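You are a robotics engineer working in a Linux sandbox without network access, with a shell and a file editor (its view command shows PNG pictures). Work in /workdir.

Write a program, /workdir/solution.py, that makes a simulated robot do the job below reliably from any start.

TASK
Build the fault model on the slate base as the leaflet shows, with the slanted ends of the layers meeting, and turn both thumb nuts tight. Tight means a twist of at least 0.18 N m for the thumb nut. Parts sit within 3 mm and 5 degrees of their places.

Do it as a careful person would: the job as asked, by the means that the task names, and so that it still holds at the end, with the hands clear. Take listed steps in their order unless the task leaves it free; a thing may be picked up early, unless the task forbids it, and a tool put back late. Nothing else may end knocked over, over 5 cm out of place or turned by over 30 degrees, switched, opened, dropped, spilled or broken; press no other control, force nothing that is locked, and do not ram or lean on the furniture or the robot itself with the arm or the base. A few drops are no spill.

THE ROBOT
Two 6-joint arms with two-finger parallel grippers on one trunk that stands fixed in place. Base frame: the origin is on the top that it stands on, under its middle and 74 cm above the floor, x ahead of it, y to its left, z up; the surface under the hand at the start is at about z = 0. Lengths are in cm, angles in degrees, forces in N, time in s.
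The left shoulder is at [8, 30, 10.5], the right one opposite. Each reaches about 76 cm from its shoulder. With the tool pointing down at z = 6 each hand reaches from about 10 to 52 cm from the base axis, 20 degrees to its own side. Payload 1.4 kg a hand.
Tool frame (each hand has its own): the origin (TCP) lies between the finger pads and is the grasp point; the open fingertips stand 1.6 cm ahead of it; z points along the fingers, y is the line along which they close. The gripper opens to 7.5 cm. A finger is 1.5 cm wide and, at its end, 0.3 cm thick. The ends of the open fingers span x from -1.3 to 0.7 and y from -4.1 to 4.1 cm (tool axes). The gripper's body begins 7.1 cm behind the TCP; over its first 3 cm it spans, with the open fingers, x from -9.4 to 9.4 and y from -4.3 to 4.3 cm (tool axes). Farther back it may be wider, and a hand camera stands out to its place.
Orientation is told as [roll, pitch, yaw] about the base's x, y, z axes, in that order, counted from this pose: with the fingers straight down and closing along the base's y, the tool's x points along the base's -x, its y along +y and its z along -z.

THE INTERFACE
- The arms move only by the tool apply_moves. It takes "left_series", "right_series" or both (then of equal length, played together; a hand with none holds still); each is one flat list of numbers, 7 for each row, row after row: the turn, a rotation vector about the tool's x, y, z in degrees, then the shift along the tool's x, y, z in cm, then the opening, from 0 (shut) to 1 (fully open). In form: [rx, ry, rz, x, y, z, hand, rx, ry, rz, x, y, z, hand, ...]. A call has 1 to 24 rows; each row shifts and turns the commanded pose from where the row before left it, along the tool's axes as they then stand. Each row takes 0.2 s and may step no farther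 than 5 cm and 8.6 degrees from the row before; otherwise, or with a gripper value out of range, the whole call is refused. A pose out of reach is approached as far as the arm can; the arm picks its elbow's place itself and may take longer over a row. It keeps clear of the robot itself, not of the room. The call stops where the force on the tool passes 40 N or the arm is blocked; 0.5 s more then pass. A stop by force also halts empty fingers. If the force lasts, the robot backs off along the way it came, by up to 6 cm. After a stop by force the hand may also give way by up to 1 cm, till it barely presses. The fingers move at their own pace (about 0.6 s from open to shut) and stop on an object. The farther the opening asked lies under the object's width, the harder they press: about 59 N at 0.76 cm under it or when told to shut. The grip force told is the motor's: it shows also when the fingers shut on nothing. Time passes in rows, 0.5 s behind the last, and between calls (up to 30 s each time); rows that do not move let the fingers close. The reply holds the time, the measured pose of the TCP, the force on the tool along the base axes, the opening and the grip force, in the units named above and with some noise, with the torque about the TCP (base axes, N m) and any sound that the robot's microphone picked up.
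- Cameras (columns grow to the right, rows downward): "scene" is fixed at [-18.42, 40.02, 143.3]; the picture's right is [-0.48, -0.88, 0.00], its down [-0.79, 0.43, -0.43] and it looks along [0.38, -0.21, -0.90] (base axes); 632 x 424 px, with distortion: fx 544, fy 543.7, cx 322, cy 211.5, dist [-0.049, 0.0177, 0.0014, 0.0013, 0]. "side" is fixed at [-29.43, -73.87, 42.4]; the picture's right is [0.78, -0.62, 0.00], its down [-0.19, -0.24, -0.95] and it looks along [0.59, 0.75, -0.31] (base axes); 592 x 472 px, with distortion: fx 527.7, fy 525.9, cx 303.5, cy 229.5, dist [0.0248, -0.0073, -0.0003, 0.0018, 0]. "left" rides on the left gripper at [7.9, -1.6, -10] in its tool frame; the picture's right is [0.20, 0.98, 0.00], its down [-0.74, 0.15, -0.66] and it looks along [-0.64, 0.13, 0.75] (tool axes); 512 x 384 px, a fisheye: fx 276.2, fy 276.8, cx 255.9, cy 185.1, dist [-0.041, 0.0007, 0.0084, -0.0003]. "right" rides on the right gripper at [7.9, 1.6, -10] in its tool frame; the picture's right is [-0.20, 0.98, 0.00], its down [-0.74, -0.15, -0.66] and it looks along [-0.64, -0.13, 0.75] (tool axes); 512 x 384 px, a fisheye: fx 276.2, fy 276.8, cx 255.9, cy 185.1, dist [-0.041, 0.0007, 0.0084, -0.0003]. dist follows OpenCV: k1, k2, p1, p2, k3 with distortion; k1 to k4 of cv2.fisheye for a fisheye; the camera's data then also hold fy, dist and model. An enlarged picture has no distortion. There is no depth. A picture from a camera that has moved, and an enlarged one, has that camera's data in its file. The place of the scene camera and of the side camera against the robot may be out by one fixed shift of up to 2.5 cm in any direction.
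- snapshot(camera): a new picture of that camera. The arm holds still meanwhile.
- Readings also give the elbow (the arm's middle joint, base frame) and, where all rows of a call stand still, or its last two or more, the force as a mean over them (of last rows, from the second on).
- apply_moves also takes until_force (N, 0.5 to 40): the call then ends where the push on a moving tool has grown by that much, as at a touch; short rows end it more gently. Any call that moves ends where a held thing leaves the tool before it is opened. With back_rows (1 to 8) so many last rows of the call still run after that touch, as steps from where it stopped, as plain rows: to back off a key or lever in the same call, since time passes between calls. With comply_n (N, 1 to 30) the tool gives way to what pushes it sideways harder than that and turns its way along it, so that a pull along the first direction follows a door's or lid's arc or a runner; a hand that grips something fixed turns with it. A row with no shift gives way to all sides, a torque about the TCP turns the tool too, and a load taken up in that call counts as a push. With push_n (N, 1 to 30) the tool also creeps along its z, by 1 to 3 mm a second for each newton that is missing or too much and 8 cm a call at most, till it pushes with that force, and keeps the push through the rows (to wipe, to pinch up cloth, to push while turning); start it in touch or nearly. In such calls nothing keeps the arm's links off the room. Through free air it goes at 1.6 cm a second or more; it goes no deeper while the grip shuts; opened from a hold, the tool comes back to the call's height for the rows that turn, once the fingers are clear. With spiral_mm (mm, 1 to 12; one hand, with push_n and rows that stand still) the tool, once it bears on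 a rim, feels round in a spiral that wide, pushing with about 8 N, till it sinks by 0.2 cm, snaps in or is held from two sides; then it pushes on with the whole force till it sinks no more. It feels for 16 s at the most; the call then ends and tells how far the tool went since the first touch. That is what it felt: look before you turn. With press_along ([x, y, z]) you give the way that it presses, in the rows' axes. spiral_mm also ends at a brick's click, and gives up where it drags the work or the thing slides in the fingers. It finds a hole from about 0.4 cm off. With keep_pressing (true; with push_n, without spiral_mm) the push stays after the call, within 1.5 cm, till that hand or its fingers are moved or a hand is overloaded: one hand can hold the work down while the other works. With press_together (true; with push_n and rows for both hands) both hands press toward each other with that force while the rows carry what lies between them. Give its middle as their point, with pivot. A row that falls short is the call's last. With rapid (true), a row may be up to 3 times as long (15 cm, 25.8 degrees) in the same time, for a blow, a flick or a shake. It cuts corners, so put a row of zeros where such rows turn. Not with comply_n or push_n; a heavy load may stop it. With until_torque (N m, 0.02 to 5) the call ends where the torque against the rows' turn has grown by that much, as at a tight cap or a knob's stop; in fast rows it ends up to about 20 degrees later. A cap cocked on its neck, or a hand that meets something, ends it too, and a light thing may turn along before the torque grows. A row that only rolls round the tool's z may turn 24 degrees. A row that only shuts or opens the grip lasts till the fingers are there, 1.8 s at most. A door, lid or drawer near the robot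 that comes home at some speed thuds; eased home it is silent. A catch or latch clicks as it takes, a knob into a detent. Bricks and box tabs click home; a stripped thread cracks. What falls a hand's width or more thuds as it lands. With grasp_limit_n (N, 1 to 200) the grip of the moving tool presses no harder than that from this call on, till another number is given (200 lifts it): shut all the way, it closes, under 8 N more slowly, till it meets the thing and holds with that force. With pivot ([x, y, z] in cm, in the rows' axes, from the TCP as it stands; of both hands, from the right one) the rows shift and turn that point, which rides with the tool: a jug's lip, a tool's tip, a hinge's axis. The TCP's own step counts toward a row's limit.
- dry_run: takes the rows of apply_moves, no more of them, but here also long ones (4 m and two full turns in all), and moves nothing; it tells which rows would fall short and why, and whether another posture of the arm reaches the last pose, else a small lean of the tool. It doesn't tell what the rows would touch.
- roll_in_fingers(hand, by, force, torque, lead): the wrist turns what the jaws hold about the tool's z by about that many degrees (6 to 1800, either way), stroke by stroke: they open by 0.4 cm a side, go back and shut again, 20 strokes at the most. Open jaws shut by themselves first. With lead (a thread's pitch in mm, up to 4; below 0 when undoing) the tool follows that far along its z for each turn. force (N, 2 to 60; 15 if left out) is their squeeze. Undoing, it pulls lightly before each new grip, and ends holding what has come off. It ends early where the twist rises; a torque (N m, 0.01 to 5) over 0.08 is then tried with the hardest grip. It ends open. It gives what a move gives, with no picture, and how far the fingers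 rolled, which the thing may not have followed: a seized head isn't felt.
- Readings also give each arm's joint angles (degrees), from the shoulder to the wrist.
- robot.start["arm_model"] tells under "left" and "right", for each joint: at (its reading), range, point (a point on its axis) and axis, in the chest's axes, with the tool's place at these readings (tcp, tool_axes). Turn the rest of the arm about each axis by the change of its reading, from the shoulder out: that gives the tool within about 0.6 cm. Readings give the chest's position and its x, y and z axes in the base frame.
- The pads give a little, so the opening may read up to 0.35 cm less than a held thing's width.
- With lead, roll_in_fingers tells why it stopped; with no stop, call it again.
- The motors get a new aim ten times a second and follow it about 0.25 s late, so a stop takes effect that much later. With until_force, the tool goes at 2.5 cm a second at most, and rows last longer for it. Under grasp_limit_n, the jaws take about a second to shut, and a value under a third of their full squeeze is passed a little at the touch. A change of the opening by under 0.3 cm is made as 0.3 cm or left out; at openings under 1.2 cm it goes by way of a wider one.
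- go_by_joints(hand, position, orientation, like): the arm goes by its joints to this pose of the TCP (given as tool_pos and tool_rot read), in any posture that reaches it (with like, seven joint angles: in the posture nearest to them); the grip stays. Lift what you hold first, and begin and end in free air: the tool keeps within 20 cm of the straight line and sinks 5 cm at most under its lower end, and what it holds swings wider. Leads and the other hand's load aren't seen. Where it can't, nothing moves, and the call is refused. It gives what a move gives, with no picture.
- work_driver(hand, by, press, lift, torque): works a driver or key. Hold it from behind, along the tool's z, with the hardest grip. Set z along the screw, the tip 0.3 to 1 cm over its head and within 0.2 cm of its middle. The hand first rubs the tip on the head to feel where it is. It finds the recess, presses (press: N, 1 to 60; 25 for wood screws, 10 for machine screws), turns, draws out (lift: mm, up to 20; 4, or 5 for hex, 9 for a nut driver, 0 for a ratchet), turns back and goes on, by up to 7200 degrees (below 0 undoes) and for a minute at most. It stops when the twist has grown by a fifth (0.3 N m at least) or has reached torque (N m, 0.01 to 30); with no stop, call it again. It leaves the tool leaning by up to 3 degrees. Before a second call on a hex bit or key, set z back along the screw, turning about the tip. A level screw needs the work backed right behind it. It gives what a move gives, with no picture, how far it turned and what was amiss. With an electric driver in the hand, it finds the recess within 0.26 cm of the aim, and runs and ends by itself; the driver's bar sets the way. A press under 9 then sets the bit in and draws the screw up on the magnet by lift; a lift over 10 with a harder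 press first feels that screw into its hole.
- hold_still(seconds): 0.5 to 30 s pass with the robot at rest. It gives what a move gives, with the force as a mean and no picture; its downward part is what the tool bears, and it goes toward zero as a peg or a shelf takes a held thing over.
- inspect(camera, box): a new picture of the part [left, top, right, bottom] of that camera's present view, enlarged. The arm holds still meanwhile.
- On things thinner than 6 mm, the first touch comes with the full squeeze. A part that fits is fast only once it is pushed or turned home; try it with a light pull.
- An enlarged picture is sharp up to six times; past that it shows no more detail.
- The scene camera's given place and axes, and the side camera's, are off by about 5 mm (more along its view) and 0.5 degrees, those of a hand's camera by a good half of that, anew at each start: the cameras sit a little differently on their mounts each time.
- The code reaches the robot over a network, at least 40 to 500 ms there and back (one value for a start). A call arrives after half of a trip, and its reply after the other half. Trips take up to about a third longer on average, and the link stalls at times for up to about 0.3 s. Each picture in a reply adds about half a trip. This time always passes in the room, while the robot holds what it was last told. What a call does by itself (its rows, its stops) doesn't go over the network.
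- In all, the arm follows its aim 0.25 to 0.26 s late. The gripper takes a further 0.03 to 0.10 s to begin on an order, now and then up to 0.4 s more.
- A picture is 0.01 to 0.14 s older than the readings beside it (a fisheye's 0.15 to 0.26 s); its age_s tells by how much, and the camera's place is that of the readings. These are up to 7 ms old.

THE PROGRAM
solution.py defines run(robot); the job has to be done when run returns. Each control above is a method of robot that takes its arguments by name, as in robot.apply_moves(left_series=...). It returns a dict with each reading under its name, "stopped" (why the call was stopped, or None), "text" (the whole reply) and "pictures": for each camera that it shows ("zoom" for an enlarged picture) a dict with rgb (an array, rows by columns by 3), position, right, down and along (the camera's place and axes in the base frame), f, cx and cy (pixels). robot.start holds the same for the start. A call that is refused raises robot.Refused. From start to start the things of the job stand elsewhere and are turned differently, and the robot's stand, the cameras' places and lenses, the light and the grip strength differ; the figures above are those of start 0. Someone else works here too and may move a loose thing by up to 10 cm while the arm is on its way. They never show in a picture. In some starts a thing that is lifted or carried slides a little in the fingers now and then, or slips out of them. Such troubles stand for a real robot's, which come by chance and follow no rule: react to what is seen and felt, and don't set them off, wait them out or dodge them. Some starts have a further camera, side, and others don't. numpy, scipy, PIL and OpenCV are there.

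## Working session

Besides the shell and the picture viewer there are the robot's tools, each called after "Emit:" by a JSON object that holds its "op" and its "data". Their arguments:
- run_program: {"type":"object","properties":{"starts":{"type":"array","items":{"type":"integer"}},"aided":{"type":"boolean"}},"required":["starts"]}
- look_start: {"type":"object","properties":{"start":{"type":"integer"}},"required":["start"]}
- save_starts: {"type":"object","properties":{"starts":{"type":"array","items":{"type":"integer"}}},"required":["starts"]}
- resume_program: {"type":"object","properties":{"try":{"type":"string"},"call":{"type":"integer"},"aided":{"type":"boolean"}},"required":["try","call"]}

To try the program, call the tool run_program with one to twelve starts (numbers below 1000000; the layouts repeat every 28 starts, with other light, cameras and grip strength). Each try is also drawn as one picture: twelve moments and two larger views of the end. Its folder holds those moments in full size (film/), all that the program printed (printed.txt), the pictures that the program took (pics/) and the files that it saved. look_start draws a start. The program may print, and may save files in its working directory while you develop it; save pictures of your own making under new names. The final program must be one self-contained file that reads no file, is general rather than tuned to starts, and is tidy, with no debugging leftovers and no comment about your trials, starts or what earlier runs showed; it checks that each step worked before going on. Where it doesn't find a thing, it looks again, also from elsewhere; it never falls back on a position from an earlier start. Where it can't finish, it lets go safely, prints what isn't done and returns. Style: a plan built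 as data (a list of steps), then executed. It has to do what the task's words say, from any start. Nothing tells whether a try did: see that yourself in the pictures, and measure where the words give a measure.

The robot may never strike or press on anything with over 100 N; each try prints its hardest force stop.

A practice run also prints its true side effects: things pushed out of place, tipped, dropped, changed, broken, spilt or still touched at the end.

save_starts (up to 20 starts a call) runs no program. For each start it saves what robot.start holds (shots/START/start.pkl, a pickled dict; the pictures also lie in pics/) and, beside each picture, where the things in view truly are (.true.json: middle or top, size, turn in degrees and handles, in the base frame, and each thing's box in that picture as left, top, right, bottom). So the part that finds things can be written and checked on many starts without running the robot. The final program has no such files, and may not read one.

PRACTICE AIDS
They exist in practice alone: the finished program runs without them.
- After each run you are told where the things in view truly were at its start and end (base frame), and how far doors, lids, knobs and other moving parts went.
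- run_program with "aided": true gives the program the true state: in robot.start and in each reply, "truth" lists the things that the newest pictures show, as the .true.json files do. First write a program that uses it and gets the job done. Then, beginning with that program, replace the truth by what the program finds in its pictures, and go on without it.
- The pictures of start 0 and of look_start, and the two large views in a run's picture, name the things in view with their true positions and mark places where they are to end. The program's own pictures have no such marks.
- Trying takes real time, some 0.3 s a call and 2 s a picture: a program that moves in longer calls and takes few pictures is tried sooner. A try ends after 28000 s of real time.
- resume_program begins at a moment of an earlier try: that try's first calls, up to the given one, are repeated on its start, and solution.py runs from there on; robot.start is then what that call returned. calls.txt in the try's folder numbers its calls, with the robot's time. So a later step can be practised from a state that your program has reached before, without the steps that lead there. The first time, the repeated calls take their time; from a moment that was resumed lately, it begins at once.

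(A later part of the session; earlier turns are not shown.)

View /workdir/runs/002_start1/pics/000_scene.png

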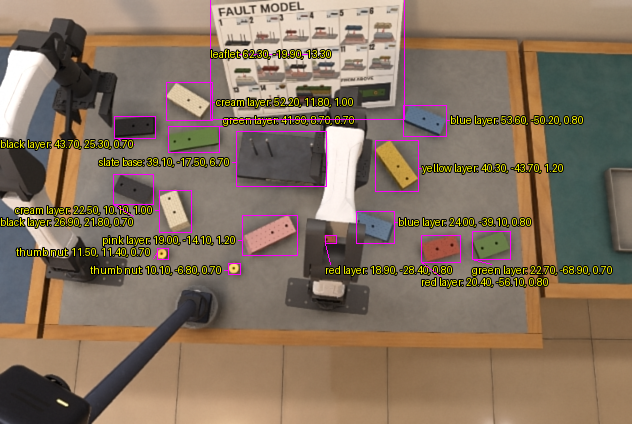

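```bash
cd /workdir; cat > tab.py <<'E'
import json,pickle,glob,numpy as np
for s in range(28):
    d=pickle.load(open(f'shots/{s}/start.pkl','rb'))
    th={}
    for f in glob.glob(f'shots/{s}/pics/*.true.json'):
        for t in json.load(open(f))['things']:
            th[(t['name'],tuple(t['centre']))]=t
    print('==',s,list(d['pictures']),'scene',d['pictures']['scene']['position'],d['pictures']['scene']['f'],d['pictures']['scene']['rgb'].shape, 'L',d['left_tool_pos'],'R',d['right_tool_pos'], d['chest position'])
    if s<6:
      for k,t in sorted(th.items()):
        print('   ',t['name'],t['centre'],t['size'],t['yaw'],t['tilt'], {a:b for a,b in t.items() if a not in('name','centre','size','yaw','tilt','box','foot_top_z')})
    else:
        print('   ',[(t['name'][:5],t['centre'][:2],t['yaw']) for k,t in sorted(th.items()) if t['name'] in('slate base','leaflet')], len(th))
        print('   ',[(t['name'][:3],t['size'][0],t['size'][2]) for k,t in sorted(th.items()) if 'layer' in t['name']])
E
python3 tab.py
```

```text
== 0 ['scene', 'right', 'left', 'side'] scene [-18.42  40.02 143.3 ] 544.0 (424, 632, 3) L [39.71, 29.61, 11.8] R [39.24, -29.66, 12.37] [0.0, 0.0, 10.51]
    black layer [27.3, 44.9, 0.7] [9.4, 4.6, 1.3] 4.0 0 {}
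    black layer [38.7, 55.0, 0.7] [10.9, 4.6, 1.3] 155.0 0 {}
    blue layer [10.6, -9.2, 0.8] [10.1, 4.6, 1.6] -58.0 0 {}
    blue layer [36.5, -14.4, 0.8] [10.3, 4.6, 1.6] -37.0 0 {}
    cream layer [19.7, 3.1, 1.0] [11.1, 4.6, 2.0] 88.0 0 {}
    cream layer [26.2, 29.0, 1.0] [9.6, 4.6, 2.0] 100.0 0 {}
    green layer [43.0, 32.6, 0.7] [12.8, 4.6, 1.3] 110.0 0 {}
    green layer [56.9, -27.1, 0.7] [8.6, 4.6, 1.3] 99.0 0 {}
    leaflet [62.7, 7.4, 13.3] [42.0, 19.3, 26.5] -94.0 0 {}
    pink layer [50.7, 48.9, 1.2] [12.8, 4.6, 2.4] 72.0 0 {}
    red layer [28.9, -35.6, 0.8] [11.7, 4.6, 1.6] -102.0 0 {}
    red layer [39.0, -36.7, 0.8] [8.8, 4.6, 1.6] -81.0 0 {}
    slate base [40.8, 9.0, 6.7] [27.0, 12.0, 13.4] 100.0 0 {}
    thumb nut [15.4, -23.0, 0.7] [2.6, 2.6, 1.4] -7.0 0 {}
    thumb nut [25.4, 17.1, 0.7] [2.6, 2.6, 1.4] -114.0 0 {}
    yellow layer [46.3, -15.7, 1.2] [12.2, 4.6, 2.4] -91.0 0 {}
== 1 ['scene', 'right', 'left', 'side'] scene [  0.98 -28.5  116.51] 470.1 (424, 632, 3) L [39.75, 29.62, 12.41] R [30.39, -29.66, 12.51] [-0.0, 0.0, 10.5]
    black layer [26.9, 21.8, 0.7] [9.4, 4.6, 1.3] 74.0 0 {}
    black layer [43.7, 25.3, 0.7] [10.9, 4.6, 1.3] 101.0 0 {}
    blue layer [24.0, -39.1, 0.8] [10.3, 4.6, 1.6] -104.0 0 {}
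    blue layer [53.6, -50.2, 0.8] [10.1, 4.6, 1.6] -108.0 0 {}
    cream layer [22.5, 10.1, 1.0] [9.6, 4.6, 2.0] -150.0 0 {}
    cream layer [52.2, 11.8, 1.0] [11.1, 4.6, 2.0] -116.0 0 {}
    green layer [22.7, -68.9, 0.7] [8.6, 4.6, 1.3] -65.0 0 {}
    green layer [41.9, 8.7, 0.7] [12.8, 4.6, 1.3] 106.0 0 {}
    leaflet [62.3, -19.9, 13.3] [42.0, 19.3, 26.5] -79.0 0 {}
    pink layer [19.0, -14.1, 1.2] [12.8, 4.6, 2.4] 122.0 0 {}
    red layer [18.9, -28.4, 0.8] [11.7, 4.6, 1.6] -164.0 0 {}
    red layer [20.4, -56.1, 0.8] [8.8, 4.6, 1.6] -69.0 0 {}
    slate base [39.1, -17.5, 6.7] [27.0, 12.0, 13.4] -90.0 0 {}
    thumb nut [10.1, -6.8, 0.7] [2.6, 2.6, 1.4] 109.0 0 {}
    thumb nut [11.5, 11.4, 0.7] [2.6, 2.6, 1.4] -3.0 0 {}
    yellow layer [40.3, -43.7, 1.2] [12.2, 4.6, 2.4] -140.0 0 {}
== 2 ['scene', 'right', 'left', 'side'] scene [ 38.66 -20.82 114.2 ] 486.8 (424, 632, 3) L [39.71, 29.59, 11.15] R [39.66, -29.62, 12.13] [0.01, -0.02, 10.52]
    black layer [29.7, 5.7, 0.7] [9.4, 4.6, 1.3] 19.0 0 {}
    black layer [46.3, 20.1, 0.7] [10.9, 4.6, 1.3] -177.0 0 {}
    blue layer [16.4, -43.9, 0.8] [10.3, 4.6, 1.6] 102.0 0 {}
    blue layer [30.5, -50.8, 0.8] [10.1, 4.6, 1.6] 25.0 0 {}
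    cream layer [4.5, 12.2, 1.0] [9.6, 4.6, 2.0] 163.0 0 {}
    cream layer [19.8, -24.5, 1.0] [11.1, 4.6, 2.0] 121.0 0 {}
    green layer [43.6, -8.3, 0.7] [12.8, 4.6, 1.3] 93.0 0 {}
    green layer [46.5, -45.0, 0.7] [8.6, 4.6, 1.3] -158.0 0 {}
    leaflet [61.3, -17.4, 13.3] [42.0, 19.3, 26.5] -85.0 0 {}
    pink layer [25.7, 23.4, 1.2] [12.8, 4.6, 2.4] -118.0 0 {}
    red layer [26.3, -38.9, 0.8] [8.8, 4.6, 1.6] -39.0 0 {}
    red layer [38.0, -64.9, 0.8] [11.7, 4.6, 1.6] 89.0 0 {}
    slate base [33.3, -15.6, 6.7] [27.0, 12.0, 13.4] -82.0 0 {}
    thumb nut [15.5, -9.3, 0.7] [2.6, 2.6, 1.4] 177.0 0 {}
    thumb nut [40.3, 5.4, 0.7] [2.6, 2.6, 1.4] -160.0 0 {}
    yellow layer [47.0, -23.0, 1.2] [12.2, 4.6, 2.4] -87.0 0 {}
== 3 ['scene', 'right', 'left', 'side'] scene [-16.27  36.54 141.21] 544.0 (424, 632, 3) L [39.61, 29.65, 11.65] R [39.61, -29.67, 12.17] [0.01, 0.01, 10.49]
    black layer [33.6, 36.7, 0.7] [10.9, 4.6, 1.3] 164.0 0 {}
    black layer [36.4, 57.4, 0.7] [9.4, 4.6, 1.3] -109.0 0 {}
    blue layer [22.1, 1.5, 0.8] [10.3, 4.6, 1.6] -24.0 0 {}
    blue layer [42.8, -13.5, 0.8] [10.1, 4.6, 1.6] 85.0 0 {}
    cream layer [15.1, 52.5, 1.0] [9.6, 4.6, 2.0] -61.0 0 {}
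    cream layer [47.3, 8.4, 1.0] [11.1, 4.6, 2.0] 81.0 0 {}
    green layer [7.9, 13.2, 0.7] [12.8, 4.6, 1.3] -24.0 0 {}
    green layer [43.5, -26.9, 0.7] [8.6, 4.6, 1.3] -77.0 0 {}
    leaflet [61.9, 7.8, 13.3] [42.0, 19.3, 26.5] -90.0 0 {}
    pink layer [51.6, 40.2, 1.2] [12.8, 4.6, 2.4] 170.0 0 {}
    red layer [20.5, -11.6, 0.8] [8.8, 4.6, 1.6] 107.0 0 {}
    red layer [24.9, -39.1, 0.8] [11.7, 4.6, 1.6] 119.0 0 {}
    slate base [36.4, 7.2, 6.7] [27.0, 12.0, 13.4] 91.0 0 {}
    thumb nut [21.9, -20.1, 0.7] [2.6, 2.6, 1.4] -20.0 0 {}
    thumb nut [26.1, 24.8, 0.7] [2.6, 2.6, 1.4] -134.0 0 {}
    yellow layer [34.5, -17.3, 1.2] [12.2, 4.6, 2.4] -82.0 0 {}
== 4 ['scene', 'right', 'left', 'side'] scene [  3.3   34.99 111.95] 432.7 (424, 632, 3) L [39.62, 29.62, 11.66] R [39.71, -29.6, 12.16] [0.0, -0.01, 10.5]
    black layer [10.3, 52.2, 0.7] [9.4, 4.6, 1.3] 174.0 0 {}
    black layer [49.4, 61.6, 0.7] [10.9, 4.6, 1.3] 162.0 0 {}
    blue layer [26.0, -2.3, 0.8] [10.3, 4.6, 1.6] -145.0 0 {}
    blue layer [47.7, -22.3, 0.8] [10.1, 4.6, 1.6] -9.0 0 {}
    cream layer [24.6, 34.3, 1.0] [11.1, 4.6, 2.0] -123.0 0 {}
    cream layer [25.7, 70.8, 1.0] [9.6, 4.6, 2.0] -56.0 0 {}
    green layer [39.6, -6.3, 0.7] [8.6, 4.6, 1.3] 12.0 0 {}
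    green layer [42.1, 46.0, 0.7] [12.8, 4.6, 1.3] -92.0 0 {}
    leaflet [58.9, 32.6, 13.3] [42.0, 19.3, 26.5] -86.0 0 {}
    pink layer [25.2, 47.0, 1.2] [12.8, 4.6, 2.4] 5.0 0 {}
    red layer [12.2, -7.3, 0.8] [8.8, 4.6, 1.6] -161.0 0 {}
    red layer [32.7, -25.1, 0.8] [11.7, 4.6, 1.6] 152.0 0 {}
    slate base [40.4, 14.2, 6.7] [27.0, 12.0, 13.4] -92.0 0 {}
    thumb nut [11.4, 46.1, 0.7] [2.6, 2.6, 1.4] 84.0 0 {}
    thumb nut [13.4, 8.1, 0.7] [2.6, 2.6, 1.4] 39.0 0 {}
    yellow layer [25.2, 16.9, 1.2] [12.2, 4.6, 2.4] 54.0 0 {}
== 5 ['scene', 'right', 'left', 'side'] scene [  7.1   17.28 121.7 ] 396.9 (424, 632, 3) L [18.19, 53.36, 11.73] R [39.69, -29.62, 12.15] [0.01, 0.01, 10.5]
    black layer [50.1, 67.7, 0.7] [10.9, 4.6, 1.3] 170.0 0 {}
    black layer [55.4, 56.6, 0.7] [9.4, 4.6, 1.3] -67.0 0 {}
    blue layer [12.4, -10.1, 0.8] [10.1, 4.6, 1.6] 50.0 0 {}
    blue layer [14.1, 11.3, 0.8] [10.3, 4.6, 1.6] 30.0 0 {}
    cream layer [16.6, 23.8, 1.0] [11.1, 4.6, 2.0] -96.0 0 {}
    cream layer [26.3, 57.2, 1.0] [9.6, 4.6, 2.0] 73.0 0 {}
    green layer [47.5, -27.7, 0.7] [8.6, 4.6, 1.3] 92.0 0 {}
    green layer [53.2, 33.3, 0.7] [12.8, 4.6, 1.3] 88.0 0 {}
    pink layer [37.0, 43.3, 1.2] [12.8, 4.6, 2.4] -100.0 0 {}
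    red layer [24.2, -22.7, 0.8] [11.7, 4.6, 1.6] 18.0 0 {}
    red layer [44.2, -17.3, 0.8] [8.8, 4.6, 1.6] 7.0 0 {}
    slate base [37.2, 19.8, 6.7] [27.0, 12.0, 13.4] -79.0 0 {}
    thumb nut [27.2, -9.4, 0.7] [2.6, 2.6, 1.4] 91.0 0 {}
    thumb nut [29.1, 45.7, 0.7] [2.6, 2.6, 1.4] -40.0 0 {}
    yellow layer [45.9, -3.9, 1.2] [12.2, 4.6, 2.4] 42.0 0 {}
== 6 ['scene', 'right', 'left', 'side'] scene [-13.54  34.46 148.15] 544.0 (424, 632, 3) L [39.53, 29.62, 11.14] R [39.83, -29.62, 12.28] [0.02, -0.01, 10.5]
    [('leafl', [60.9, 7.9], -93.0), ('slate', [35.6, 10.3], -91.0)] 16
    [('bla', 9.4, 1.3), ('bla', 10.9, 1.3), ('blu', 10.3, 1.6), ('blu', 10.1, 1.6), ('cre', 11.1, 2.0), ('cre', 9.6, 2.0), ('gre', 8.6, 1.3), ('gre', 12.8, 1.3), ('pin', 12.8, 2.4), ('red', 11.7, 1.6), ('red', 8.8, 1.6), ('yel', 12.2, 2.4)]
== 7 ['scene', 'right', 'left', 'side'] scene [ 51.57 -30.72 110.93] 444.9 (424, 632, 3) L [39.64, 29.65, 12.85] R [39.73, -29.63, 12.17] [0.0, -0.01, 10.49]
    [('leafl', [64.8, -14.5], -87.0), ('slate', [36.9, -13.8], -82.0)] 16
    [('bla', 9.4, 1.3), ('bla', 10.9, 1.3), ('blu', 10.1, 1.6), ('blu', 10.3, 1.6), ('cre', 9.6, 2.0), ('cre', 11.1, 2.0), ('gre', 12.8, 1.3), ('gre', 8.6, 1.3), ('pin', 12.8, 2.4), ('red', 11.7, 1.6), ('red', 8.8, 1.6), ('yel', 12.2, 2.4)]
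== 8 ['scene', 'right', 'left', 'side'] scene [-13.56  19.65 110.61] 443.8 (424, 632, 3) L [39.75, 29.62, 10.38] R [39.68, -29.6, 12.18] [-0.0, -0.01, 10.51]
    [('leafl', [63.7, 21.6], -95.0), ('slate', [36.8, 20.1], -97.0)] 16
    [('bla', 9.4, 1.3), ('bla', 10.9, 1.3), ('blu', 10.1, 1.6), ('blu', 10.3, 1.6), ('cre', 9.6, 2.0), ('cre', 11.1, 2.0), ('gre', 8.6, 1.3), ('gre', 12.8, 1.3), ('pin', 12.8, 2.4), ('red', 11.7, 1.6), ('red', 8.8, 1.6), ('yel', 12.2, 2.4)]
== 9 ['scene', 'right', 'left', 'side'] scene [ 34.19  10.3  113.65] 317.0 (424, 632, 3) L [39.68, 29.63, 12.41] R [39.69, -29.6, 12.13] [0.0, 0.01, 10.5]
    [('leafl', [61.4, 16.8], -101.0), ('slate', [39.4, 17.9], -100.0)] 16
    [('bla', 10.9, 1.3), ('bla', 9.4, 1.3), ('blu', 10.3, 1.6), ('blu', 10.1, 1.6), ('cre', 9.6, 2.0), ('cre', 11.1, 2.0), ('gre', 8.6, 1.3), ('gre', 12.8, 1.3), ('pin', 12.8, 2.4), ('red', 8.8, 1.6), ('red', 11.7, 1.6), ('yel', 12.2, 2.4)]
== 10 ['scene', 'right', 'left', 'side'] scene [  4.34 -16.63 115.86] 391.0 (424, 632, 3) L [39.57, 29.62, 11.75] R [39.71, -29.64, 12.16] [0.0, 0.01, 10.5]
    [('leafl', [64.7, -17.7], -93.0), ('slate', [33.2, -19.2], -87.0)] 16
    [('bla', 9.4, 1.3), ('bla', 10.9, 1.3), ('blu', 10.1, 1.6), ('blu', 10.3, 1.6), ('cre', 11.1, 2.0), ('cre', 9.6, 2.0), ('gre', 12.8, 1.3), ('gre', 8.6, 1.3), ('pin', 12.8, 2.4), ('red', 8.8, 1.6), ('red', 11.7, 1.6), ('yel', 12.2, 2.4)]
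== 11 ['scene', 'right', 'left', 'side'] scene [ 24.36 -39.   143.3 ] 480.9 (424, 632, 3) L [39.69, 29.61, 12.71] R [39.62, -29.65, 12.15] [0.01, 0.0, 10.49]
    [('leafl', [59.9, 10.4], -87.0), ('slate', [36.3, 3.2], -87.0)] 16
    [('bla', 9.4, 1.3), ('bla', 10.9, 1.3), ('blu', 10.3, 1.6), ('blu', 10.1, 1.6), ('cre', 9.6, 2.0), ('cre', 11.1, 2.0), ('gre', 12.8, 1.3), ('gre', 8.6, 1.3), ('pin', 12.8, 2.4), ('red', 8.8, 1.6), ('red', 11.7, 1.6), ('yel', 12.2, 2.4)]
== 12 ['scene', 'right', 'left', 'side'] scene [  3.45  17.18 112.97] 449.5 (424, 632, 3) L [39.48, 29.61, 11.69] R [39.66, -29.63, 12.13] [-0.01, -0.0, 10.51]
    [('leafl', [64.5, 12.3], -83.0), ('slate', [38.9, 6.8], -89.0)] 16
    [('bla', 9.4, 1.3), ('bla', 10.9, 1.3), ('blu', 10.1, 1.6), ('blu', 10.3, 1.6), ('cre', 9.6, 2.0), ('cre', 11.1, 2.0), ('gre', 12.8, 1.3), ('gre', 8.6, 1.3), ('pin', 12.8, 2.4), ('red', 8.8, 1.6), ('red', 11.7, 1.6), ('yel', 12.2, 2.4)]
== 13 ['scene', 'right', 'left', 'side'] scene [ 58.72 -28.84 105.67] 416.6 (424, 632, 3) L [39.73, 29.47, 10.44] R [39.56, -29.63, 12.19] [0.01, 0.01, 10.5]
    [('leafl', [64.2, -1.0], -86.0), ('slate', [37.5, -0.8], -84.0)] 16
    [('bla', 9.4, 1.3), ('bla', 10.9, 1.3), ('blu', 10.3, 1.6), ('blu', 10.1, 1.6), ('cre', 9.6, 2.0), ('cre', 11.1, 2.0), ('gre', 8.6, 1.3), ('gre', 12.8, 1.3), ('pin', 12.8, 2.4), ('red', 11.7, 1.6), ('red', 8.8, 1.6), ('yel', 12.2, 2.4)]
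== 14 ['scene', 'right', 'left', 'side'] scene [-10.66   2.99 112.81] 466.0 (424, 632, 3) L [39.62, 29.72, 11.63] R [39.54, -29.65, 12.13] [-0.01, -0.01, 10.48]
    [('leafl', [61.9, 16.0], -80.0), ('slate', [39.6, 7.1], -78.0)] 16
    [('bla', 10.9, 1.3), ('bla', 9.4, 1.3), ('blu', 10.3, 1.6), ('blu', 10.1, 1.6), ('cre', 9.6, 2.0), ('cre', 11.1, 2.0), ('gre', 8.6, 1.3), ('gre', 12.8, 1.3), ('pin', 12.8, 2.4), ('red', 11.7, 1.6), ('red', 8.8, 1.6), ('yel', 12.2, 2.4)]
== 15 ['scene', 'right', 'left', 'side'] scene [ -1.93  10.37 108.87] 503.4 (424, 632, 3) L [39.65, 29.69, 11.69] R [39.64, -29.62, 12.16] [0.01, 0.01, 10.5]
    [('leafl', [62.3, 8.8], -89.0), ('slate', [34.9, 5.8], -86.0)] 16
    [('bla', 9.4, 1.3), ('bla', 10.9, 1.3), ('blu', 10.3, 1.6), ('blu', 10.1, 1.6), ('cre', 11.1, 2.0), ('cre', 9.6, 2.0), ('gre', 12.8, 1.3), ('gre', 8.6, 1.3), ('pin', 12.8, 2.4), ('red', 11.7, 1.6), ('red', 8.8, 1.6), ('yel', 12.2, 2.4)]
== 16 ['scene', 'right', 'left', 'side'] scene [  6.17  18.57 112.45] 481.6 (424, 632, 3) L [19.78, 52.55, 11.92] R [39.31, -29.65, 12.46] [-0.0, -0.0, 10.49]
    [('slate', [36.2, 15.3], -90.0)] 16
    [('bla', 9.4, 1.3), ('bla', 10.9, 1.3), ('blu', 10.3, 1.6), ('blu', 10.1, 1.6), ('cre', 9.6, 2.0), ('cre', 11.1, 2.0), ('gre', 8.6, 1.3), ('gre', 12.8, 1.3), ('pin', 12.8, 2.4), ('red', 8.8, 1.6), ('red', 11.7, 1.6), ('yel', 12.2, 2.4)]
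== 17 ['scene', 'right', 'left', 'side'] scene [  7.26  37.81 108.42] 416.0 (424, 632, 3) L [18.25, 53.29, 11.66] R [39.63, -29.59, 12.17] [-0.01, -0.01, 10.48]
    [('slate', [33.0, 14.9], -97.0)] 15
    [('bla', 9.4, 1.3), ('bla', 10.9, 1.3), ('blu', 10.3, 1.6), ('blu', 10.1, 1.6), ('cre', 9.6, 2.0), ('cre', 11.1, 2.0), ('gre', 8.6, 1.3), ('gre', 12.8, 1.3), ('pin', 12.8, 2.4), ('red', 11.7, 1.6), ('red', 8.8, 1.6), ('yel', 12.2, 2.4)]
== 18 ['scene', 'right', 'left', 'side'] scene [ 39.21   3.09 110.57] 406.8 (424, 632, 3) L [39.31, 29.61, 11.88] R [17.79, -53.37, 12.21] [0.0, 0.0, 10.49]
    [('slate', [35.1, -15.4], -90.0)] 16
    [('bla', 10.9, 1.3), ('bla', 9.4, 1.3), ('blu', 10.3, 1.6), ('blu', 10.1, 1.6), ('cre', 11.1, 2.0), ('cre', 9.6, 2.0), ('gre', 12.8, 1.3), ('gre', 8.6, 1.3), ('pin', 12.8, 2.4), ('red', 11.7, 1.6), ('red', 8.8, 1.6), ('yel', 12.2, 2.4)]
== 19 ['scene', 'right', 'left', 'side'] scene [ 63.39   7.07 113.53] 533.0 (424, 632, 3) L [39.48, 29.66, 11.38] R [39.85, -29.63, 12.07] [-0.01, 0.02, 10.5]
    [('leafl', [63.7, -0.4], -90.0), ('slate', [36.8, -3.1], -85.0)] 16
    [('bla', 10.9, 1.3), ('bla', 9.4, 1.3), ('blu', 10.3, 1.6), ('blu', 10.1, 1.6), ('cre', 11.1, 2.0), ('cre', 9.6, 2.0), ('gre', 12.8, 1.3), ('gre', 8.6, 1.3), ('pin', 12.8, 2.4), ('red', 11.7, 1.6), ('red', 8.8, 1.6), ('yel', 12.2, 2.4)]
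== 20 ['scene', 'right', 'left', 'side'] scene [  6.35  26.27 115.55] 313.2 (424, 632, 3) L [39.72, 29.63, 12.38] R [39.48, -29.65, 12.25] [-0.0, -0.0, 10.52]
    [('leafl', [64.2, 8.6], -91.0), ('slate', [34.0, 9.9], -87.0)] 16
    [('bla', 10.9, 1.3), ('bla', 9.4, 1.3), ('blu', 10.3, 1.6), ('blu', 10.1, 1.6), ('cre', 9.6, 2.0), ('cre', 11.1, 2.0), ('gre', 8.6, 1.3), ('gre', 12.8, 1.3), ('pin', 12.8, 2.4), ('red', 11.7, 1.6), ('red', 8.8, 1.6), ('yel', 12.2, 2.4)]
== 21 ['scene', 'right', 'left', 'side'] scene [-27.28 -22.21 143.79] 544.0 (424, 632, 3) L [39.74, 29.63, 12.29] R [39.58, -29.6, 12.18] [-0.0, 0.0, 10.5]
    [('leafl', [61.5, -8.6], -83.0), ('slate', [40.3, -11.6], 106.0)] 16
    [('bla', 9.4, 1.3), ('bla', 10.9, 1.3), ('blu', 10.3, 1.6), ('blu', 10.1, 1.6), ('cre', 11.1, 2.0), ('cre', 9.6, 2.0), ('gre', 8.6, 1.3), ('gre', 12.8, 1.3), ('pin', 12.8, 2.4), ('red', 8.8, 1.6), ('red', 11.7, 1.6), ('yel', 12.2, 2.4)]
== 22 ['scene', 'right', 'left', 'side'] scene [-10.44 -31.99 140.83] 533.8 (424, 632, 3) L [39.65, 29.62, 11.67] R [39.65, -29.59, 12.17] [-0.0, 0.01, 10.5]
    [('leafl', [64.8, -5.0], -91.0), ('slate', [46.7, -0.1], 88.0)] 16
    [('bla', 9.4, 1.3), ('bla', 10.9, 1.3), ('blu', 10.3, 1.6), ('blu', 10.1, 1.6), ('cre', 9.6, 2.0), ('cre', 11.1, 2.0), ('gre', 8.6, 1.3), ('gre', 12.8, 1.3), ('pin', 12.8, 2.4), ('red', 8.8, 1.6), ('red', 11.7, 1.6), ('yel', 12.2, 2.4)]
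== 23 ['scene', 'right', 'left', 'side'] scene [-14.32  14.75 149.74] 544.0 (424, 632, 3) L [39.63, 29.63, 11.73] R [39.38, -29.67, 12.26] [0.0, 0.01, 10.5]
    [('leafl', [61.3, 12.0], -85.0), ('slate', [35.3, 5.4], -88.0)] 16
    [('bla', 10.9, 1.3), ('bla', 9.4, 1.3), ('blu', 10.1, 1.6), ('blu', 10.3, 1.6), ('cre', 11.1, 2.0), ('cre', 9.6, 2.0), ('gre', 8.6, 1.3), ('gre', 12.8, 1.3), ('pin', 12.8, 2.4), ('red', 11.7, 1.6), ('red', 8.8, 1.6), ('yel', 12.2, 2.4)]
== 24 ['scene', 'right', 'left', 'side'] scene [  8.21  33.45 112.74] 419.4 (424, 632, 3) L [39.55, 29.65, 11.71] R [39.82, -29.63, 12.13] [0.0, -0.01, 10.49]
    [('leafl', [62.7, -0.2], -94.0), ('slate', [37.1, 5.5], -95.0)] 16
    [('bla', 9.4, 1.3), ('bla', 10.9, 1.3), ('blu', 10.3, 1.6), ('blu', 10.1, 1.6), ('cre', 9.6, 2.0), ('cre', 11.1, 2.0), ('gre', 8.6, 1.3), ('gre', 12.8, 1.3), ('pin', 12.8, 2.4), ('red', 11.7, 1.6), ('red', 8.8, 1.6), ('yel', 12.2, 2.4)]
== 25 ['scene', 'right', 'left', 'side'] scene [  1.99 -24.38 112.32] 544.0 (424, 632, 3) L [39.67, 29.59, 11.69] R [39.7, -29.63, 12.12] [0.0, -0.0, 10.49]
    [('leafl', [60.1, -5.9], -83.0), ('slate', [30.3, -6.8], -83.0)] 16
    [('bla', 10.9, 1.3), ('bla', 9.4, 1.3), ('blu', 10.3, 1.6), ('blu', 10.1, 1.6), ('cre', 9.6, 2.0), ('cre', 11.1, 2.0), ('gre', 12.8, 1.3), ('gre', 8.6, 1.3), ('pin', 12.8, 2.4), ('red', 8.8, 1.6), ('red', 11.7, 1.6), ('yel', 12.2, 2.4)]
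== 26 ['scene', 'right', 'left', 'side'] scene [  2.45 -12.46 117.18] 406.4 (424, 632, 3) L [39.66, 29.67, 11.66] R [39.65, -29.64, 12.16] [-0.0, 0.01, 10.51]
    [('leafl', [60.9, -9.0], -96.0), ('slate', [34.1, -6.2], -96.0)] 16
    [('bla', 10.9, 1.3), ('bla', 9.4, 1.3), ('blu', 10.1, 1.6), ('blu', 10.3, 1.6), ('cre', 11.1, 2.0), ('cre', 9.6, 2.0), ('gre', 8.6, 1.3), ('gre', 12.8, 1.3), ('pin', 12.8, 2.4), ('red', 11.7, 1.6), ('red', 8.8, 1.6), ('yel', 12.2, 2.4)]
== 27 ['scene', 'right', 'left', 'side'] scene [-18.51  15.46 142.33] 544.0 (424, 632, 3) L [39.63, 29.65, 11.69] R [39.66, -29.66, 12.16] [-0.01, 0.01, 10.51]
    [('leafl', [61.8, 23.1], -91.0), ('slate', [34.9, 22.4], -93.0)] 16
    [('bla', 9.4, 1.3), ('bla', 10.9, 1.3), ('blu', 10.3, 1.6), ('blu', 10.1, 1.6), ('cre', 9.6, 2.0), ('cre', 11.1, 2.0), ('gre', 8.6, 1.3), ('gre', 12.8, 1.3), ('pin', 12.8, 2.4), ('red', 11.7, 1.6), ('red', 8.8, 1.6), ('yel', 12.2, 2.4)]
```

```bash
cd /workdir; cat shots/1/pics/000_scene.true.json | python3 -c "
import json,sys
for t in json.load(sys.stdin)['things']: print(t['name'],t['box'])"
cat > solution.py <<'E'
def run(robot):
    print(robot.start.keys())
    for b in ([205,0,410,125],[205,0,310,70],[305,0,410,70],[205,55,310,125],[305,55,410,125],[230,115,335,195],[160,75,230,160],[235,205,305,285],[365,130,435,200],[220,255,250,280]):
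        r=robot.inspect(camera="scene",box=b)
        print(r.keys(), r["text"])
        p=r["pictures"]["zoom"]; print({k:(v.shape if k=="rgb" else v) for k,v in p.items()})
    r=robot.snapshot(camera="right")
    print(r["text"], r["pictures"].keys())
    r=robot.apply_moves(right_series=[0,0,0,0,0,-3,1]*3)
    print(r["text"], r["pictures"].keys())
    r=robot.hold_still(seconds=1)
    print(r["text"], r["pictures"].keys())
    print([a for a in dir(robot)])
E
```

```text
slate base [236, 131, 326, 186]
pink layer [242, 215, 297, 255]
red layer [325, 235, 336, 243]
black layer [114, 116, 155, 138]
blue layer [356, 211, 394, 243]
cream layer [159, 190, 191, 232]
green layer [472, 231, 510, 259]
red layer [421, 235, 460, 262]
black layer [113, 174, 153, 204]
blue layer [403, 105, 446, 136]
cream layer [166, 82, 212, 120]
yellow layer [375, 140, 418, 191]
green layer [168, 126, 219, 152]
thumb nut [157, 248, 168, 259]
thumb nut [228, 263, 240, 274]
leaflet [210, -7, 404, 119]
```

Emit:
{"op": "run_program", "data": {"starts": [1], "aided": true}}

```text
start 1: the program ran to its end; ended at 5 s after 13 calls; force stops 0; side effects: none; picture: runs/004_start1/film.png
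truly, at the start (base frame, cm): slate base middle [39.1, -17.5, 6.7], turned -90.0 degrees; pink layer middle [19.0, -14.1, 1.2], turned 122.0 degrees; red layer middle [18.9, -28.4, 0.8], turned -164.0 degrees; black layer middle [43.7, 25.3, 0.7], turned 101.0 degrees; blue layer middle [24.0, -39.1, 0.8], turned -104.0 degrees; cream layer middle [22.5, 10.1, 1.0], turned -150.0 degrees; green layer middle [22.7, -68.9, 0.7], turned -65.0 degrees; red layer middle [20.4, -56.1, 0.8], turned -69.0 degrees; black layer middle [26.9, 21.8, 0.7], turned 74.0 degrees; blue layer middle [53.6, -50.2, 0.8], turned -108.0 degrees; cream layer middle [52.2, 11.8, 1.0], turned -116.0 degrees; yellow layer middle [40.3, -43.7, 1.2], turned -140.0 degrees; green layer middle [41.9, 8.7, 0.7], turned 106.0 degrees; thumb nut middle [11.5, 11.4, 0.7], turned -3.0 degrees; thumb nut middle [10.1, -6.8, 0.7], turned 109.0 degrees; leaflet middle [62.3, -19.9, 13.3], turned -79.0 degrees
truly, at the end (base frame, cm): slate base middle [39.1, -17.5, 6.7], turned -90.0 degrees; pink layer middle [19.0, -14.1, 1.2], turned 122.0 degrees; red layer middle [18.9, -28.4, 0.8], turned -164.0 degrees; black layer middle [43.7, 25.3, 0.7], turned 101.0 degrees; blue layer middle [24.0, -39.1, 0.8], turned -104.0 degrees; cream layer middle [22.5, 10.1, 1.0], turned -150.0 degrees; green layer middle [22.7, -68.9, 0.7], turned -65.0 degrees; red layer middle [20.4, -56.1, 0.8], turned -69.0 degrees; black layer middle [26.9, 21.8, 0.7], turned 74.0 degrees; blue layer middle [53.6, -50.2, 0.8], turned -108.0 degrees; cream layer middle [52.2, 11.8, 1.0], turned -116.0 degrees; yellow layer middle [40.3, -43.7, 1.2], turned -140.0 degrees; green layer middle [41.9, 8.7, 0.7], turned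 106.0 degrees; thumb nut middle [11.5, 11.4, 0.7], turned -3.0 degrees; thumb nut middle [10.1, -6.8, 0.7], turned 109.0 degrees; leaflet middle [62.3, -19.9, 13.3], turned -79.0 degrees
ts own', 'truth', 'pictures']) 15.20 times; it has an f, cx and cy of its own
{'position': array([  0.98, -28.5 , 116.51]), 'right': array([ 0.1048, -0.9945,  0.    ]), 'down': array([-0.9722, -0.1024, -0.2105]), 'along': array([ 0.2094,  0.0221, -0.9776]), 'f': 7146.2, 'cx': 1642.5, 'cy': -643.0, 'age_s': 0.082, 'rgb': (421, 632, 3)}
taken dict_keys(['right'])
time_s: 3.7
left_tool_pos: [39.76, 29.61, 12.41]
left_tool_rot: [-0.2, 0.7, -0.1]
left_force: [0.0, -0.5, -0.4]
left_wrist_torque: [0.01, -0.01, 0.0]
left_opening: 7.49
left_gripper_force: 0.1
left_joint angles: [0.5, 25.3, 0.0, 73.8, 81.5, 89.7, 0.4]
left_elbow: [19.29, 29.91, 34.41]
right_tool_pos: [30.26, -29.64, 17.37]
right_tool_rot: [0.3, 1.2, 0.0]
right_force: [-2.7, 0.3, -2.9]
right_wrist_torque: [0.03, -0.03, -0.05]
right_opening: 7.49
right_gripper_force: 0.0
right_joint angles: [0.5, 5.1, 0.0, 88.4, 87.7, 89.7, 0.5]
right_elbow: [10.3, -30.01, 36.79]
right hand out of reach, approached as far as the arm can: row 2 (row 2: joint 4 at its end (1 is at the shoulder); short by 1.1 cm and 0.0 degrees)
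right joints allow a turn about the tool's z of: [110.0, -110.0]
chest position: [-0.0, 0.0, 10.5]
chest axes: [[1.0, 0.0, 0.0], [0.0, 1.0, 0.0], [0.0, 0.0, 1.0]] dict_keys([])
time_s: 5.4
left_tool_pos: [39.76, 29.61, 12.41]
left_tool_rot: [-0.2, 0.7, -0.1]
left_force: [0.0, 0.0, -0.7]
left_mean force: [-0.14, -0.04, 0.23]
left_wrist_torque: [0.0, 0.02, 0.01]
left_opening: 7.49
left_gripper_force: 0.0
left_joint angles: [0.5, 25.3, 0.0, 73.8, 81.5, 89.7, 0.4]
left_elbow: [19.29, 29.91, 34.41]
right_tool_pos: [30.32, -29.59, 17.45]
right_tool_rot: [0.3, 1.0, 0.1]
right_force: [-1.3, -0.1, -0.3]
right_mean force: [-1.03, -0.19, -0.92]
right_wrist_torque: [0.0, -0.01, -0.01]
right_opening: 7.49
right_gripper_force: 0.1
right_joint angles: [0.7, 5.1, 0.0, 88.3, 87.7, 89.7, 0.5]
right_elbow: [10.31, -29.92, 36.79]
chest position: [-0.0, 0.0, 10.5]
chest axes: [[1.0, 0.0, 0.0], [0.0, 1.0, 0.0], [0.0, 0.0, 1.0]] dict_keys([])
['Refused', '__class__', '__copy__', '__deepcopy__', '__delattr__', '__dict__', '__dir__', '__doc__', '__eq__', '__firstlineno__', '__format__', '__ge__', '__getattr__', '__getattribute__', '__getstate__', '__gt__', '__hash__', '__init__', '__init_subclass__', '__le__', '__lt__', '__module__', '__ne__', '__new__', '__reduce__', '__reduce_ex__', '__repr__', '__setattr__', '__sizeof__', '__static_attributes__', '__str__', '__subclasshook__', '__weakref__', '_answer', '_n', 'start']
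```

```bash
cd /workdir; ls -R runs/004_start1; cat runs/004_start1/calls.txt; head -c 2500 runs/004_start1/printed.txt
```

```text
runs/004_start1:
calls.txt
film
film.png
pics
printed.txt
solution.py

runs/004_start1/film:
00_0s.png
01_0s.png
02_0s.png
03_5s.png
04_5s.png
05_5s.png
06_5s.png
07_5s.png
08_5s.png
09_5s.png
10_5s.png
11_5s.png

runs/004_start1/pics:
000_left.json
000_left.png
000_right.json
000_right.png
000_scene.json
000_scene.png
000_side.json
000_side.png
001_zoom.json
001_zoom.png
002_zoom.json
002_zoom.png
003_zoom.json
003_zoom.png
004_zoom.json
004_zoom.png
005_zoom.json
005_zoom.png
006_zoom.json
006_zoom.png
007_zoom.json
007_zoom.png
008_zoom.json
008_zoom.png
009_zoom.json
009_zoom.png
010_zoom.json
010_zoom.png
011_right.json
011_right.png
1 0.1 s inspect
2 0.3 s inspect
3 0.6 s inspect
4 0.8 s inspect
5 1.1 s inspect
6 1.3 s inspect
7 1.6 s inspect
8 1.8 s inspect
9 2.1 s inspect
10 2.3 s inspect
11 2.6 s snapshot
12 3.7 s apply_moves
13 5.4 s hold_still
dict_keys(['stopped', 'text', 'time_s', 'left_tool_pos', 'left_tool_rot', 'left_force', 'left_wrist_torque', 'left_opening', 'left_gripper_force', 'left_joint angles', 'left_elbow', 'right_tool_pos', 'right_tool_rot', 'right_force', 'right_wrist_torque', 'right_opening', 'right_gripper_force', 'right_joint angles', 'right_elbow', 'chest position', 'chest axes', 'truth', 'pictures', 'arm_model'])
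dict_keys(['stopped', 'text', '3.04 times; it has an f, cx and cy of its own', 'truth', 'pictures']) 3.04 times; it has an f, cx and cy of its own
{'position': array([  0.98, -28.5 , 116.51]), 'right': array([ 0.1048, -0.9945,  0.    ]), 'down': array([-0.9722, -0.1024, -0.2105]), 'along': array([ 0.2094,  0.0221, -0.9776]), 'f': 1430.4, 'cx': 361.5, 'cy': 669.3, 'age_s': 0.087, 'rgb': (421, 632, 3)}
dict_keys(['stopped', 'text', '5.82 times; it has an f, cx and cy of its own', 'truth', 'pictures']) 5.82 times; it has an f, cx and cy of its own
{'position': array([  0.98, -28.5 , 116.51]), 'right': array([ 0.1048, -0.9945,  0.    ]), 'down': array([-0.9722, -0.1024, -0.2105]), 'along': array([ 0.2094,  0.0221, -0.9776]), 'f': 2735.8, 'cx': 696.9, 'cy': 1249.7, 'age_s': 0.073, 'rgb': (421, 632, 3)}
dict_keys(['stopped', 'text', '5.86 times; it has an f, cx and cy of its own', 'truth', 'pictures']) 5.86 times; it has an f, cx and cy of its own
{'position': array([  0.98, -28.5 , 116.51]), 'right': array([ 0.1048, -0.9945,  0.    ]), 'down': array([-0.9722, -0.1024, -0.2105]), 'along': array([ 0.2094,  0.0221, -0.9776]), 'f': 2754.9, 'cx': 106.2, 'cy': 1255.5, 'age_s': 0.102, 'rgb': (421, 632, 3)}
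dict_keys(['stopped', 'text', '5.89 times; it has an f, cx and cy of its own', 'truth', 'pictures']) 5.89 times; it has an f, cx and cy of its own
{'position': array([  0.98, -28.5 , 116.51]), 'right': array([ 0.1048, -0.9945,  0.    ]), 'down': array([-0.9722, -0.1024, -0.2105]), 'along': array([ 0.2094,  0.0221, -0.9776]), 'f': 2771.1, 'cx': 699.9, 'cy': 932.7, 'age_s': 0.099, 'rgb': (421, 632, 3)}
dict_keys(['stopped', 'text', '5.93 times; it has an f, cx and cy of its own', 'truth', 'pictures']) 5.93 times; it has an f, cx and cy of its own
{'position': array([  0.98, -28.5 , 116.51]), 'right': array([ 0.1048, -0.9945,  0.    ]), 'down': array([-0.9722, -0.1024, -0.2105]), 'along': array([ 0.2094,  0.0221, -0.9776]), 'f': 2787.5, 'cx': 104.5, 'cy': 935.7, 'age_s': 0.081, 'rgb': (421, 632, 3)}
dict_keys(['stopped', 'text', '5.23 times; it has an f, cx and cy of its own', 
```

View /workdir/runs/004_start1/pics/001_zoom.png

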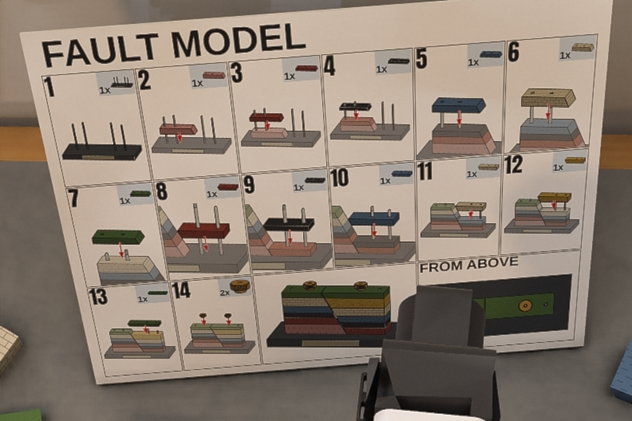

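```bash
cd /workdir; cat > mont.py <<'E'
import sys
from PIL import Image
def mont(files,out,cols=2,scale=1.0):
    ims=[Image.open(f).convert('RGB') for f in files]
    ims=[i.resize((int(i.width*scale),int(i.height*scale)),Image.LANCZOS) for i in ims]
    w=max(i.width for i in ims);h=max(i.height for i in ims)
    rows=(len(ims)+cols-1)//cols
    M=Image.new('RGB',(w*cols,h*rows))
    for k,i in enumerate(ims): M.paste(i,((k%cols)*w,(k//cols)*h))
    M.save(out)
if __name__=='__main__':
    mont(sys.argv[4:],sys.argv[1],int(sys.argv[2]),float(sys.argv[3]))
E
P=runs/004_start1/pics; python3 mont.py /tmp/a.png 2 1.2 $P/00[2345]_zoom.png;  python3 mont.py /tmp/b.png 3 0.8 $P/00[6789]_zoom.png $P/010_zoom.png $P/011_right.png
```

```text
(no output)
```

View /tmp/a.png

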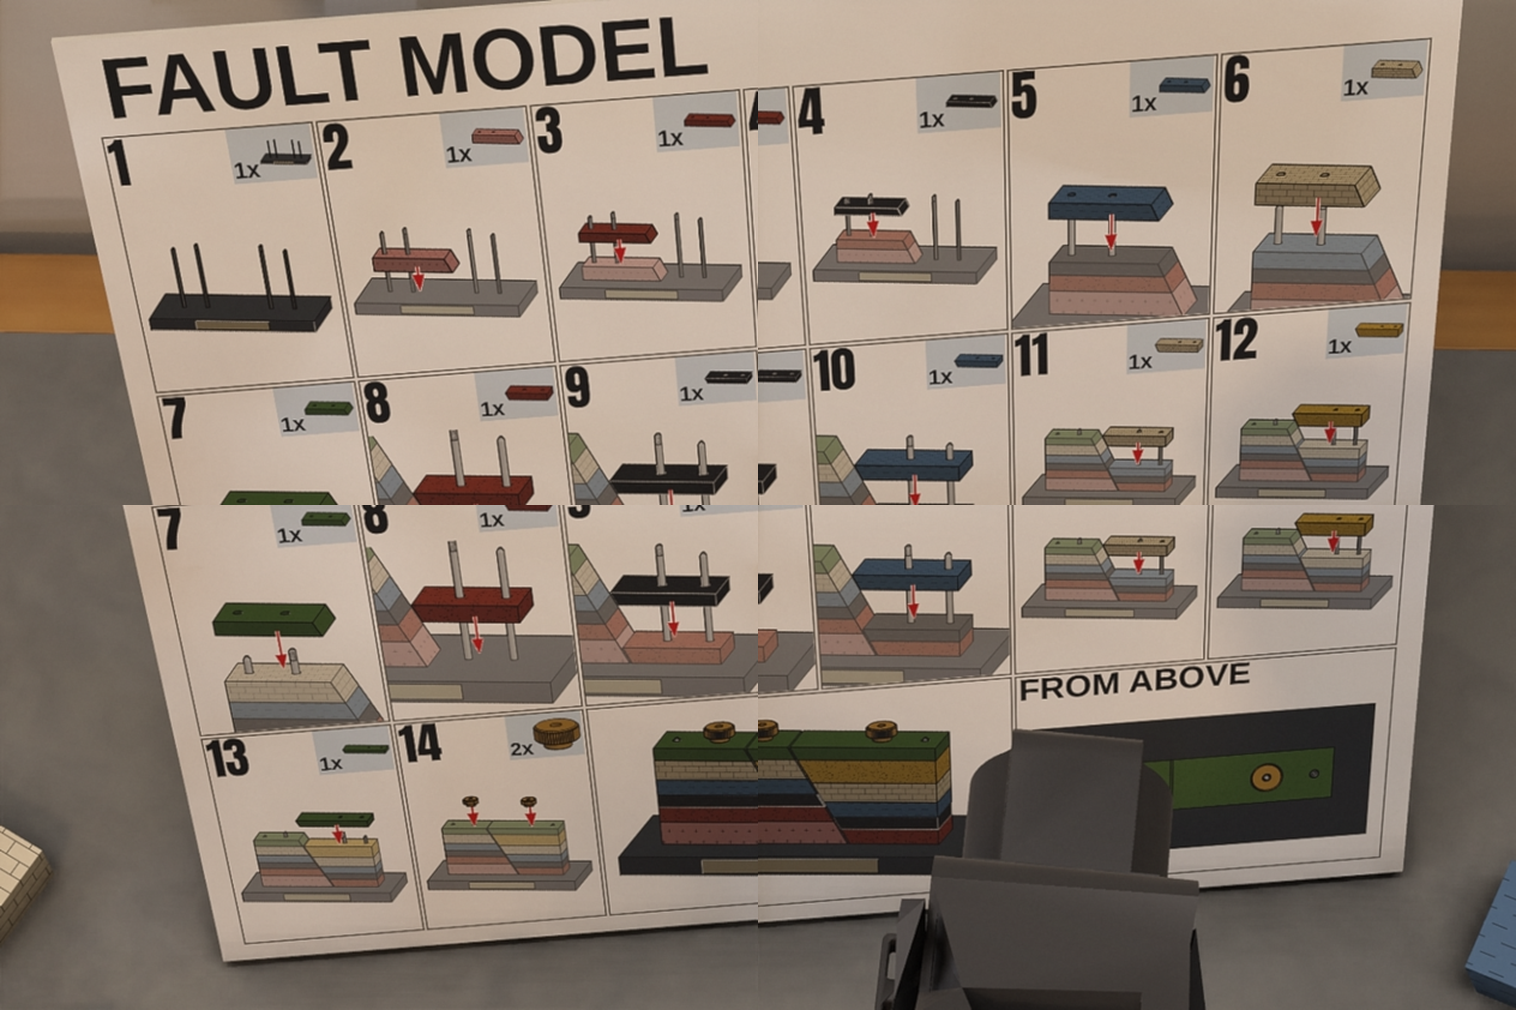

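View /tmp/b.png

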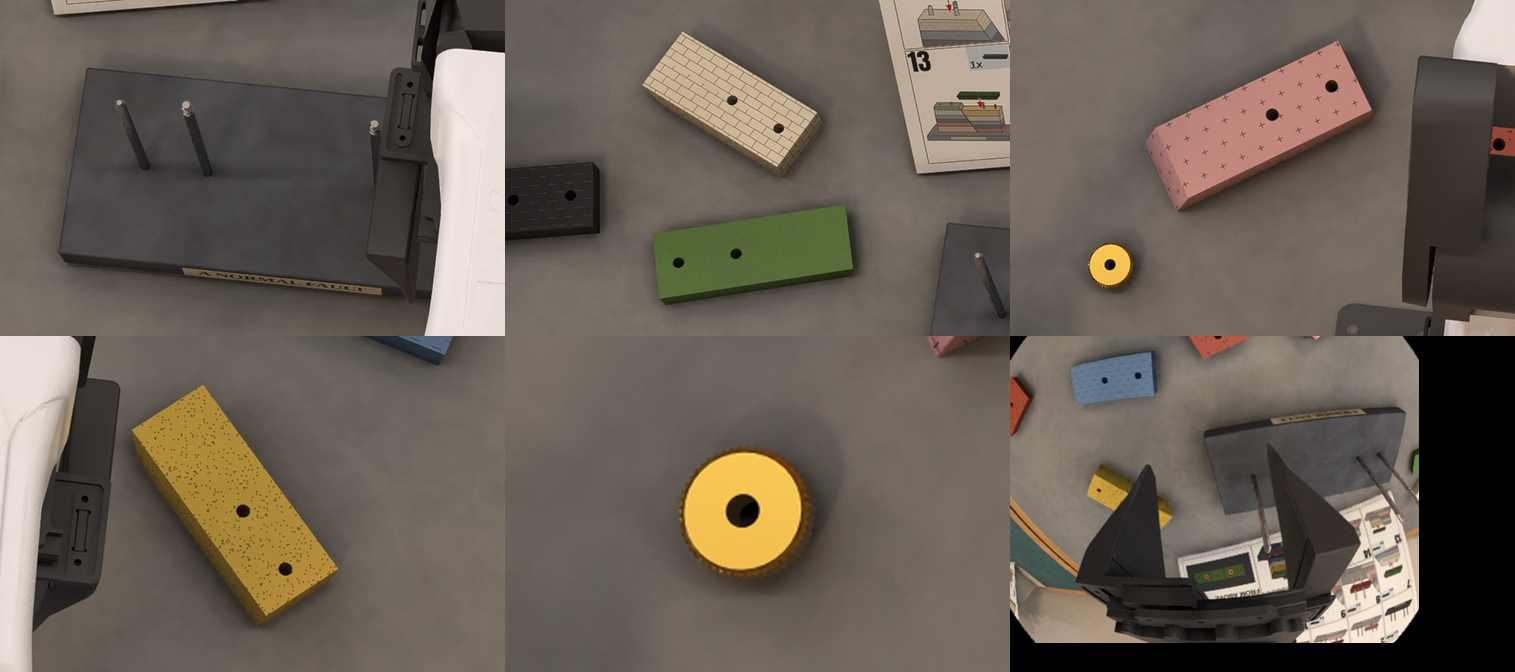

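```bash
cd /workdir; python3 mont.py /tmp/a.png 4 0.75 $(for i in $(seq 0 15); do echo shots/$i/pics/000_scene.png; done); python3 mont.py /tmp/b.png 4 0.75 $(for i in $(seq 16 27); do echo shots/$i/pics/000_scene.png; done)
```

```text
(no output)
```

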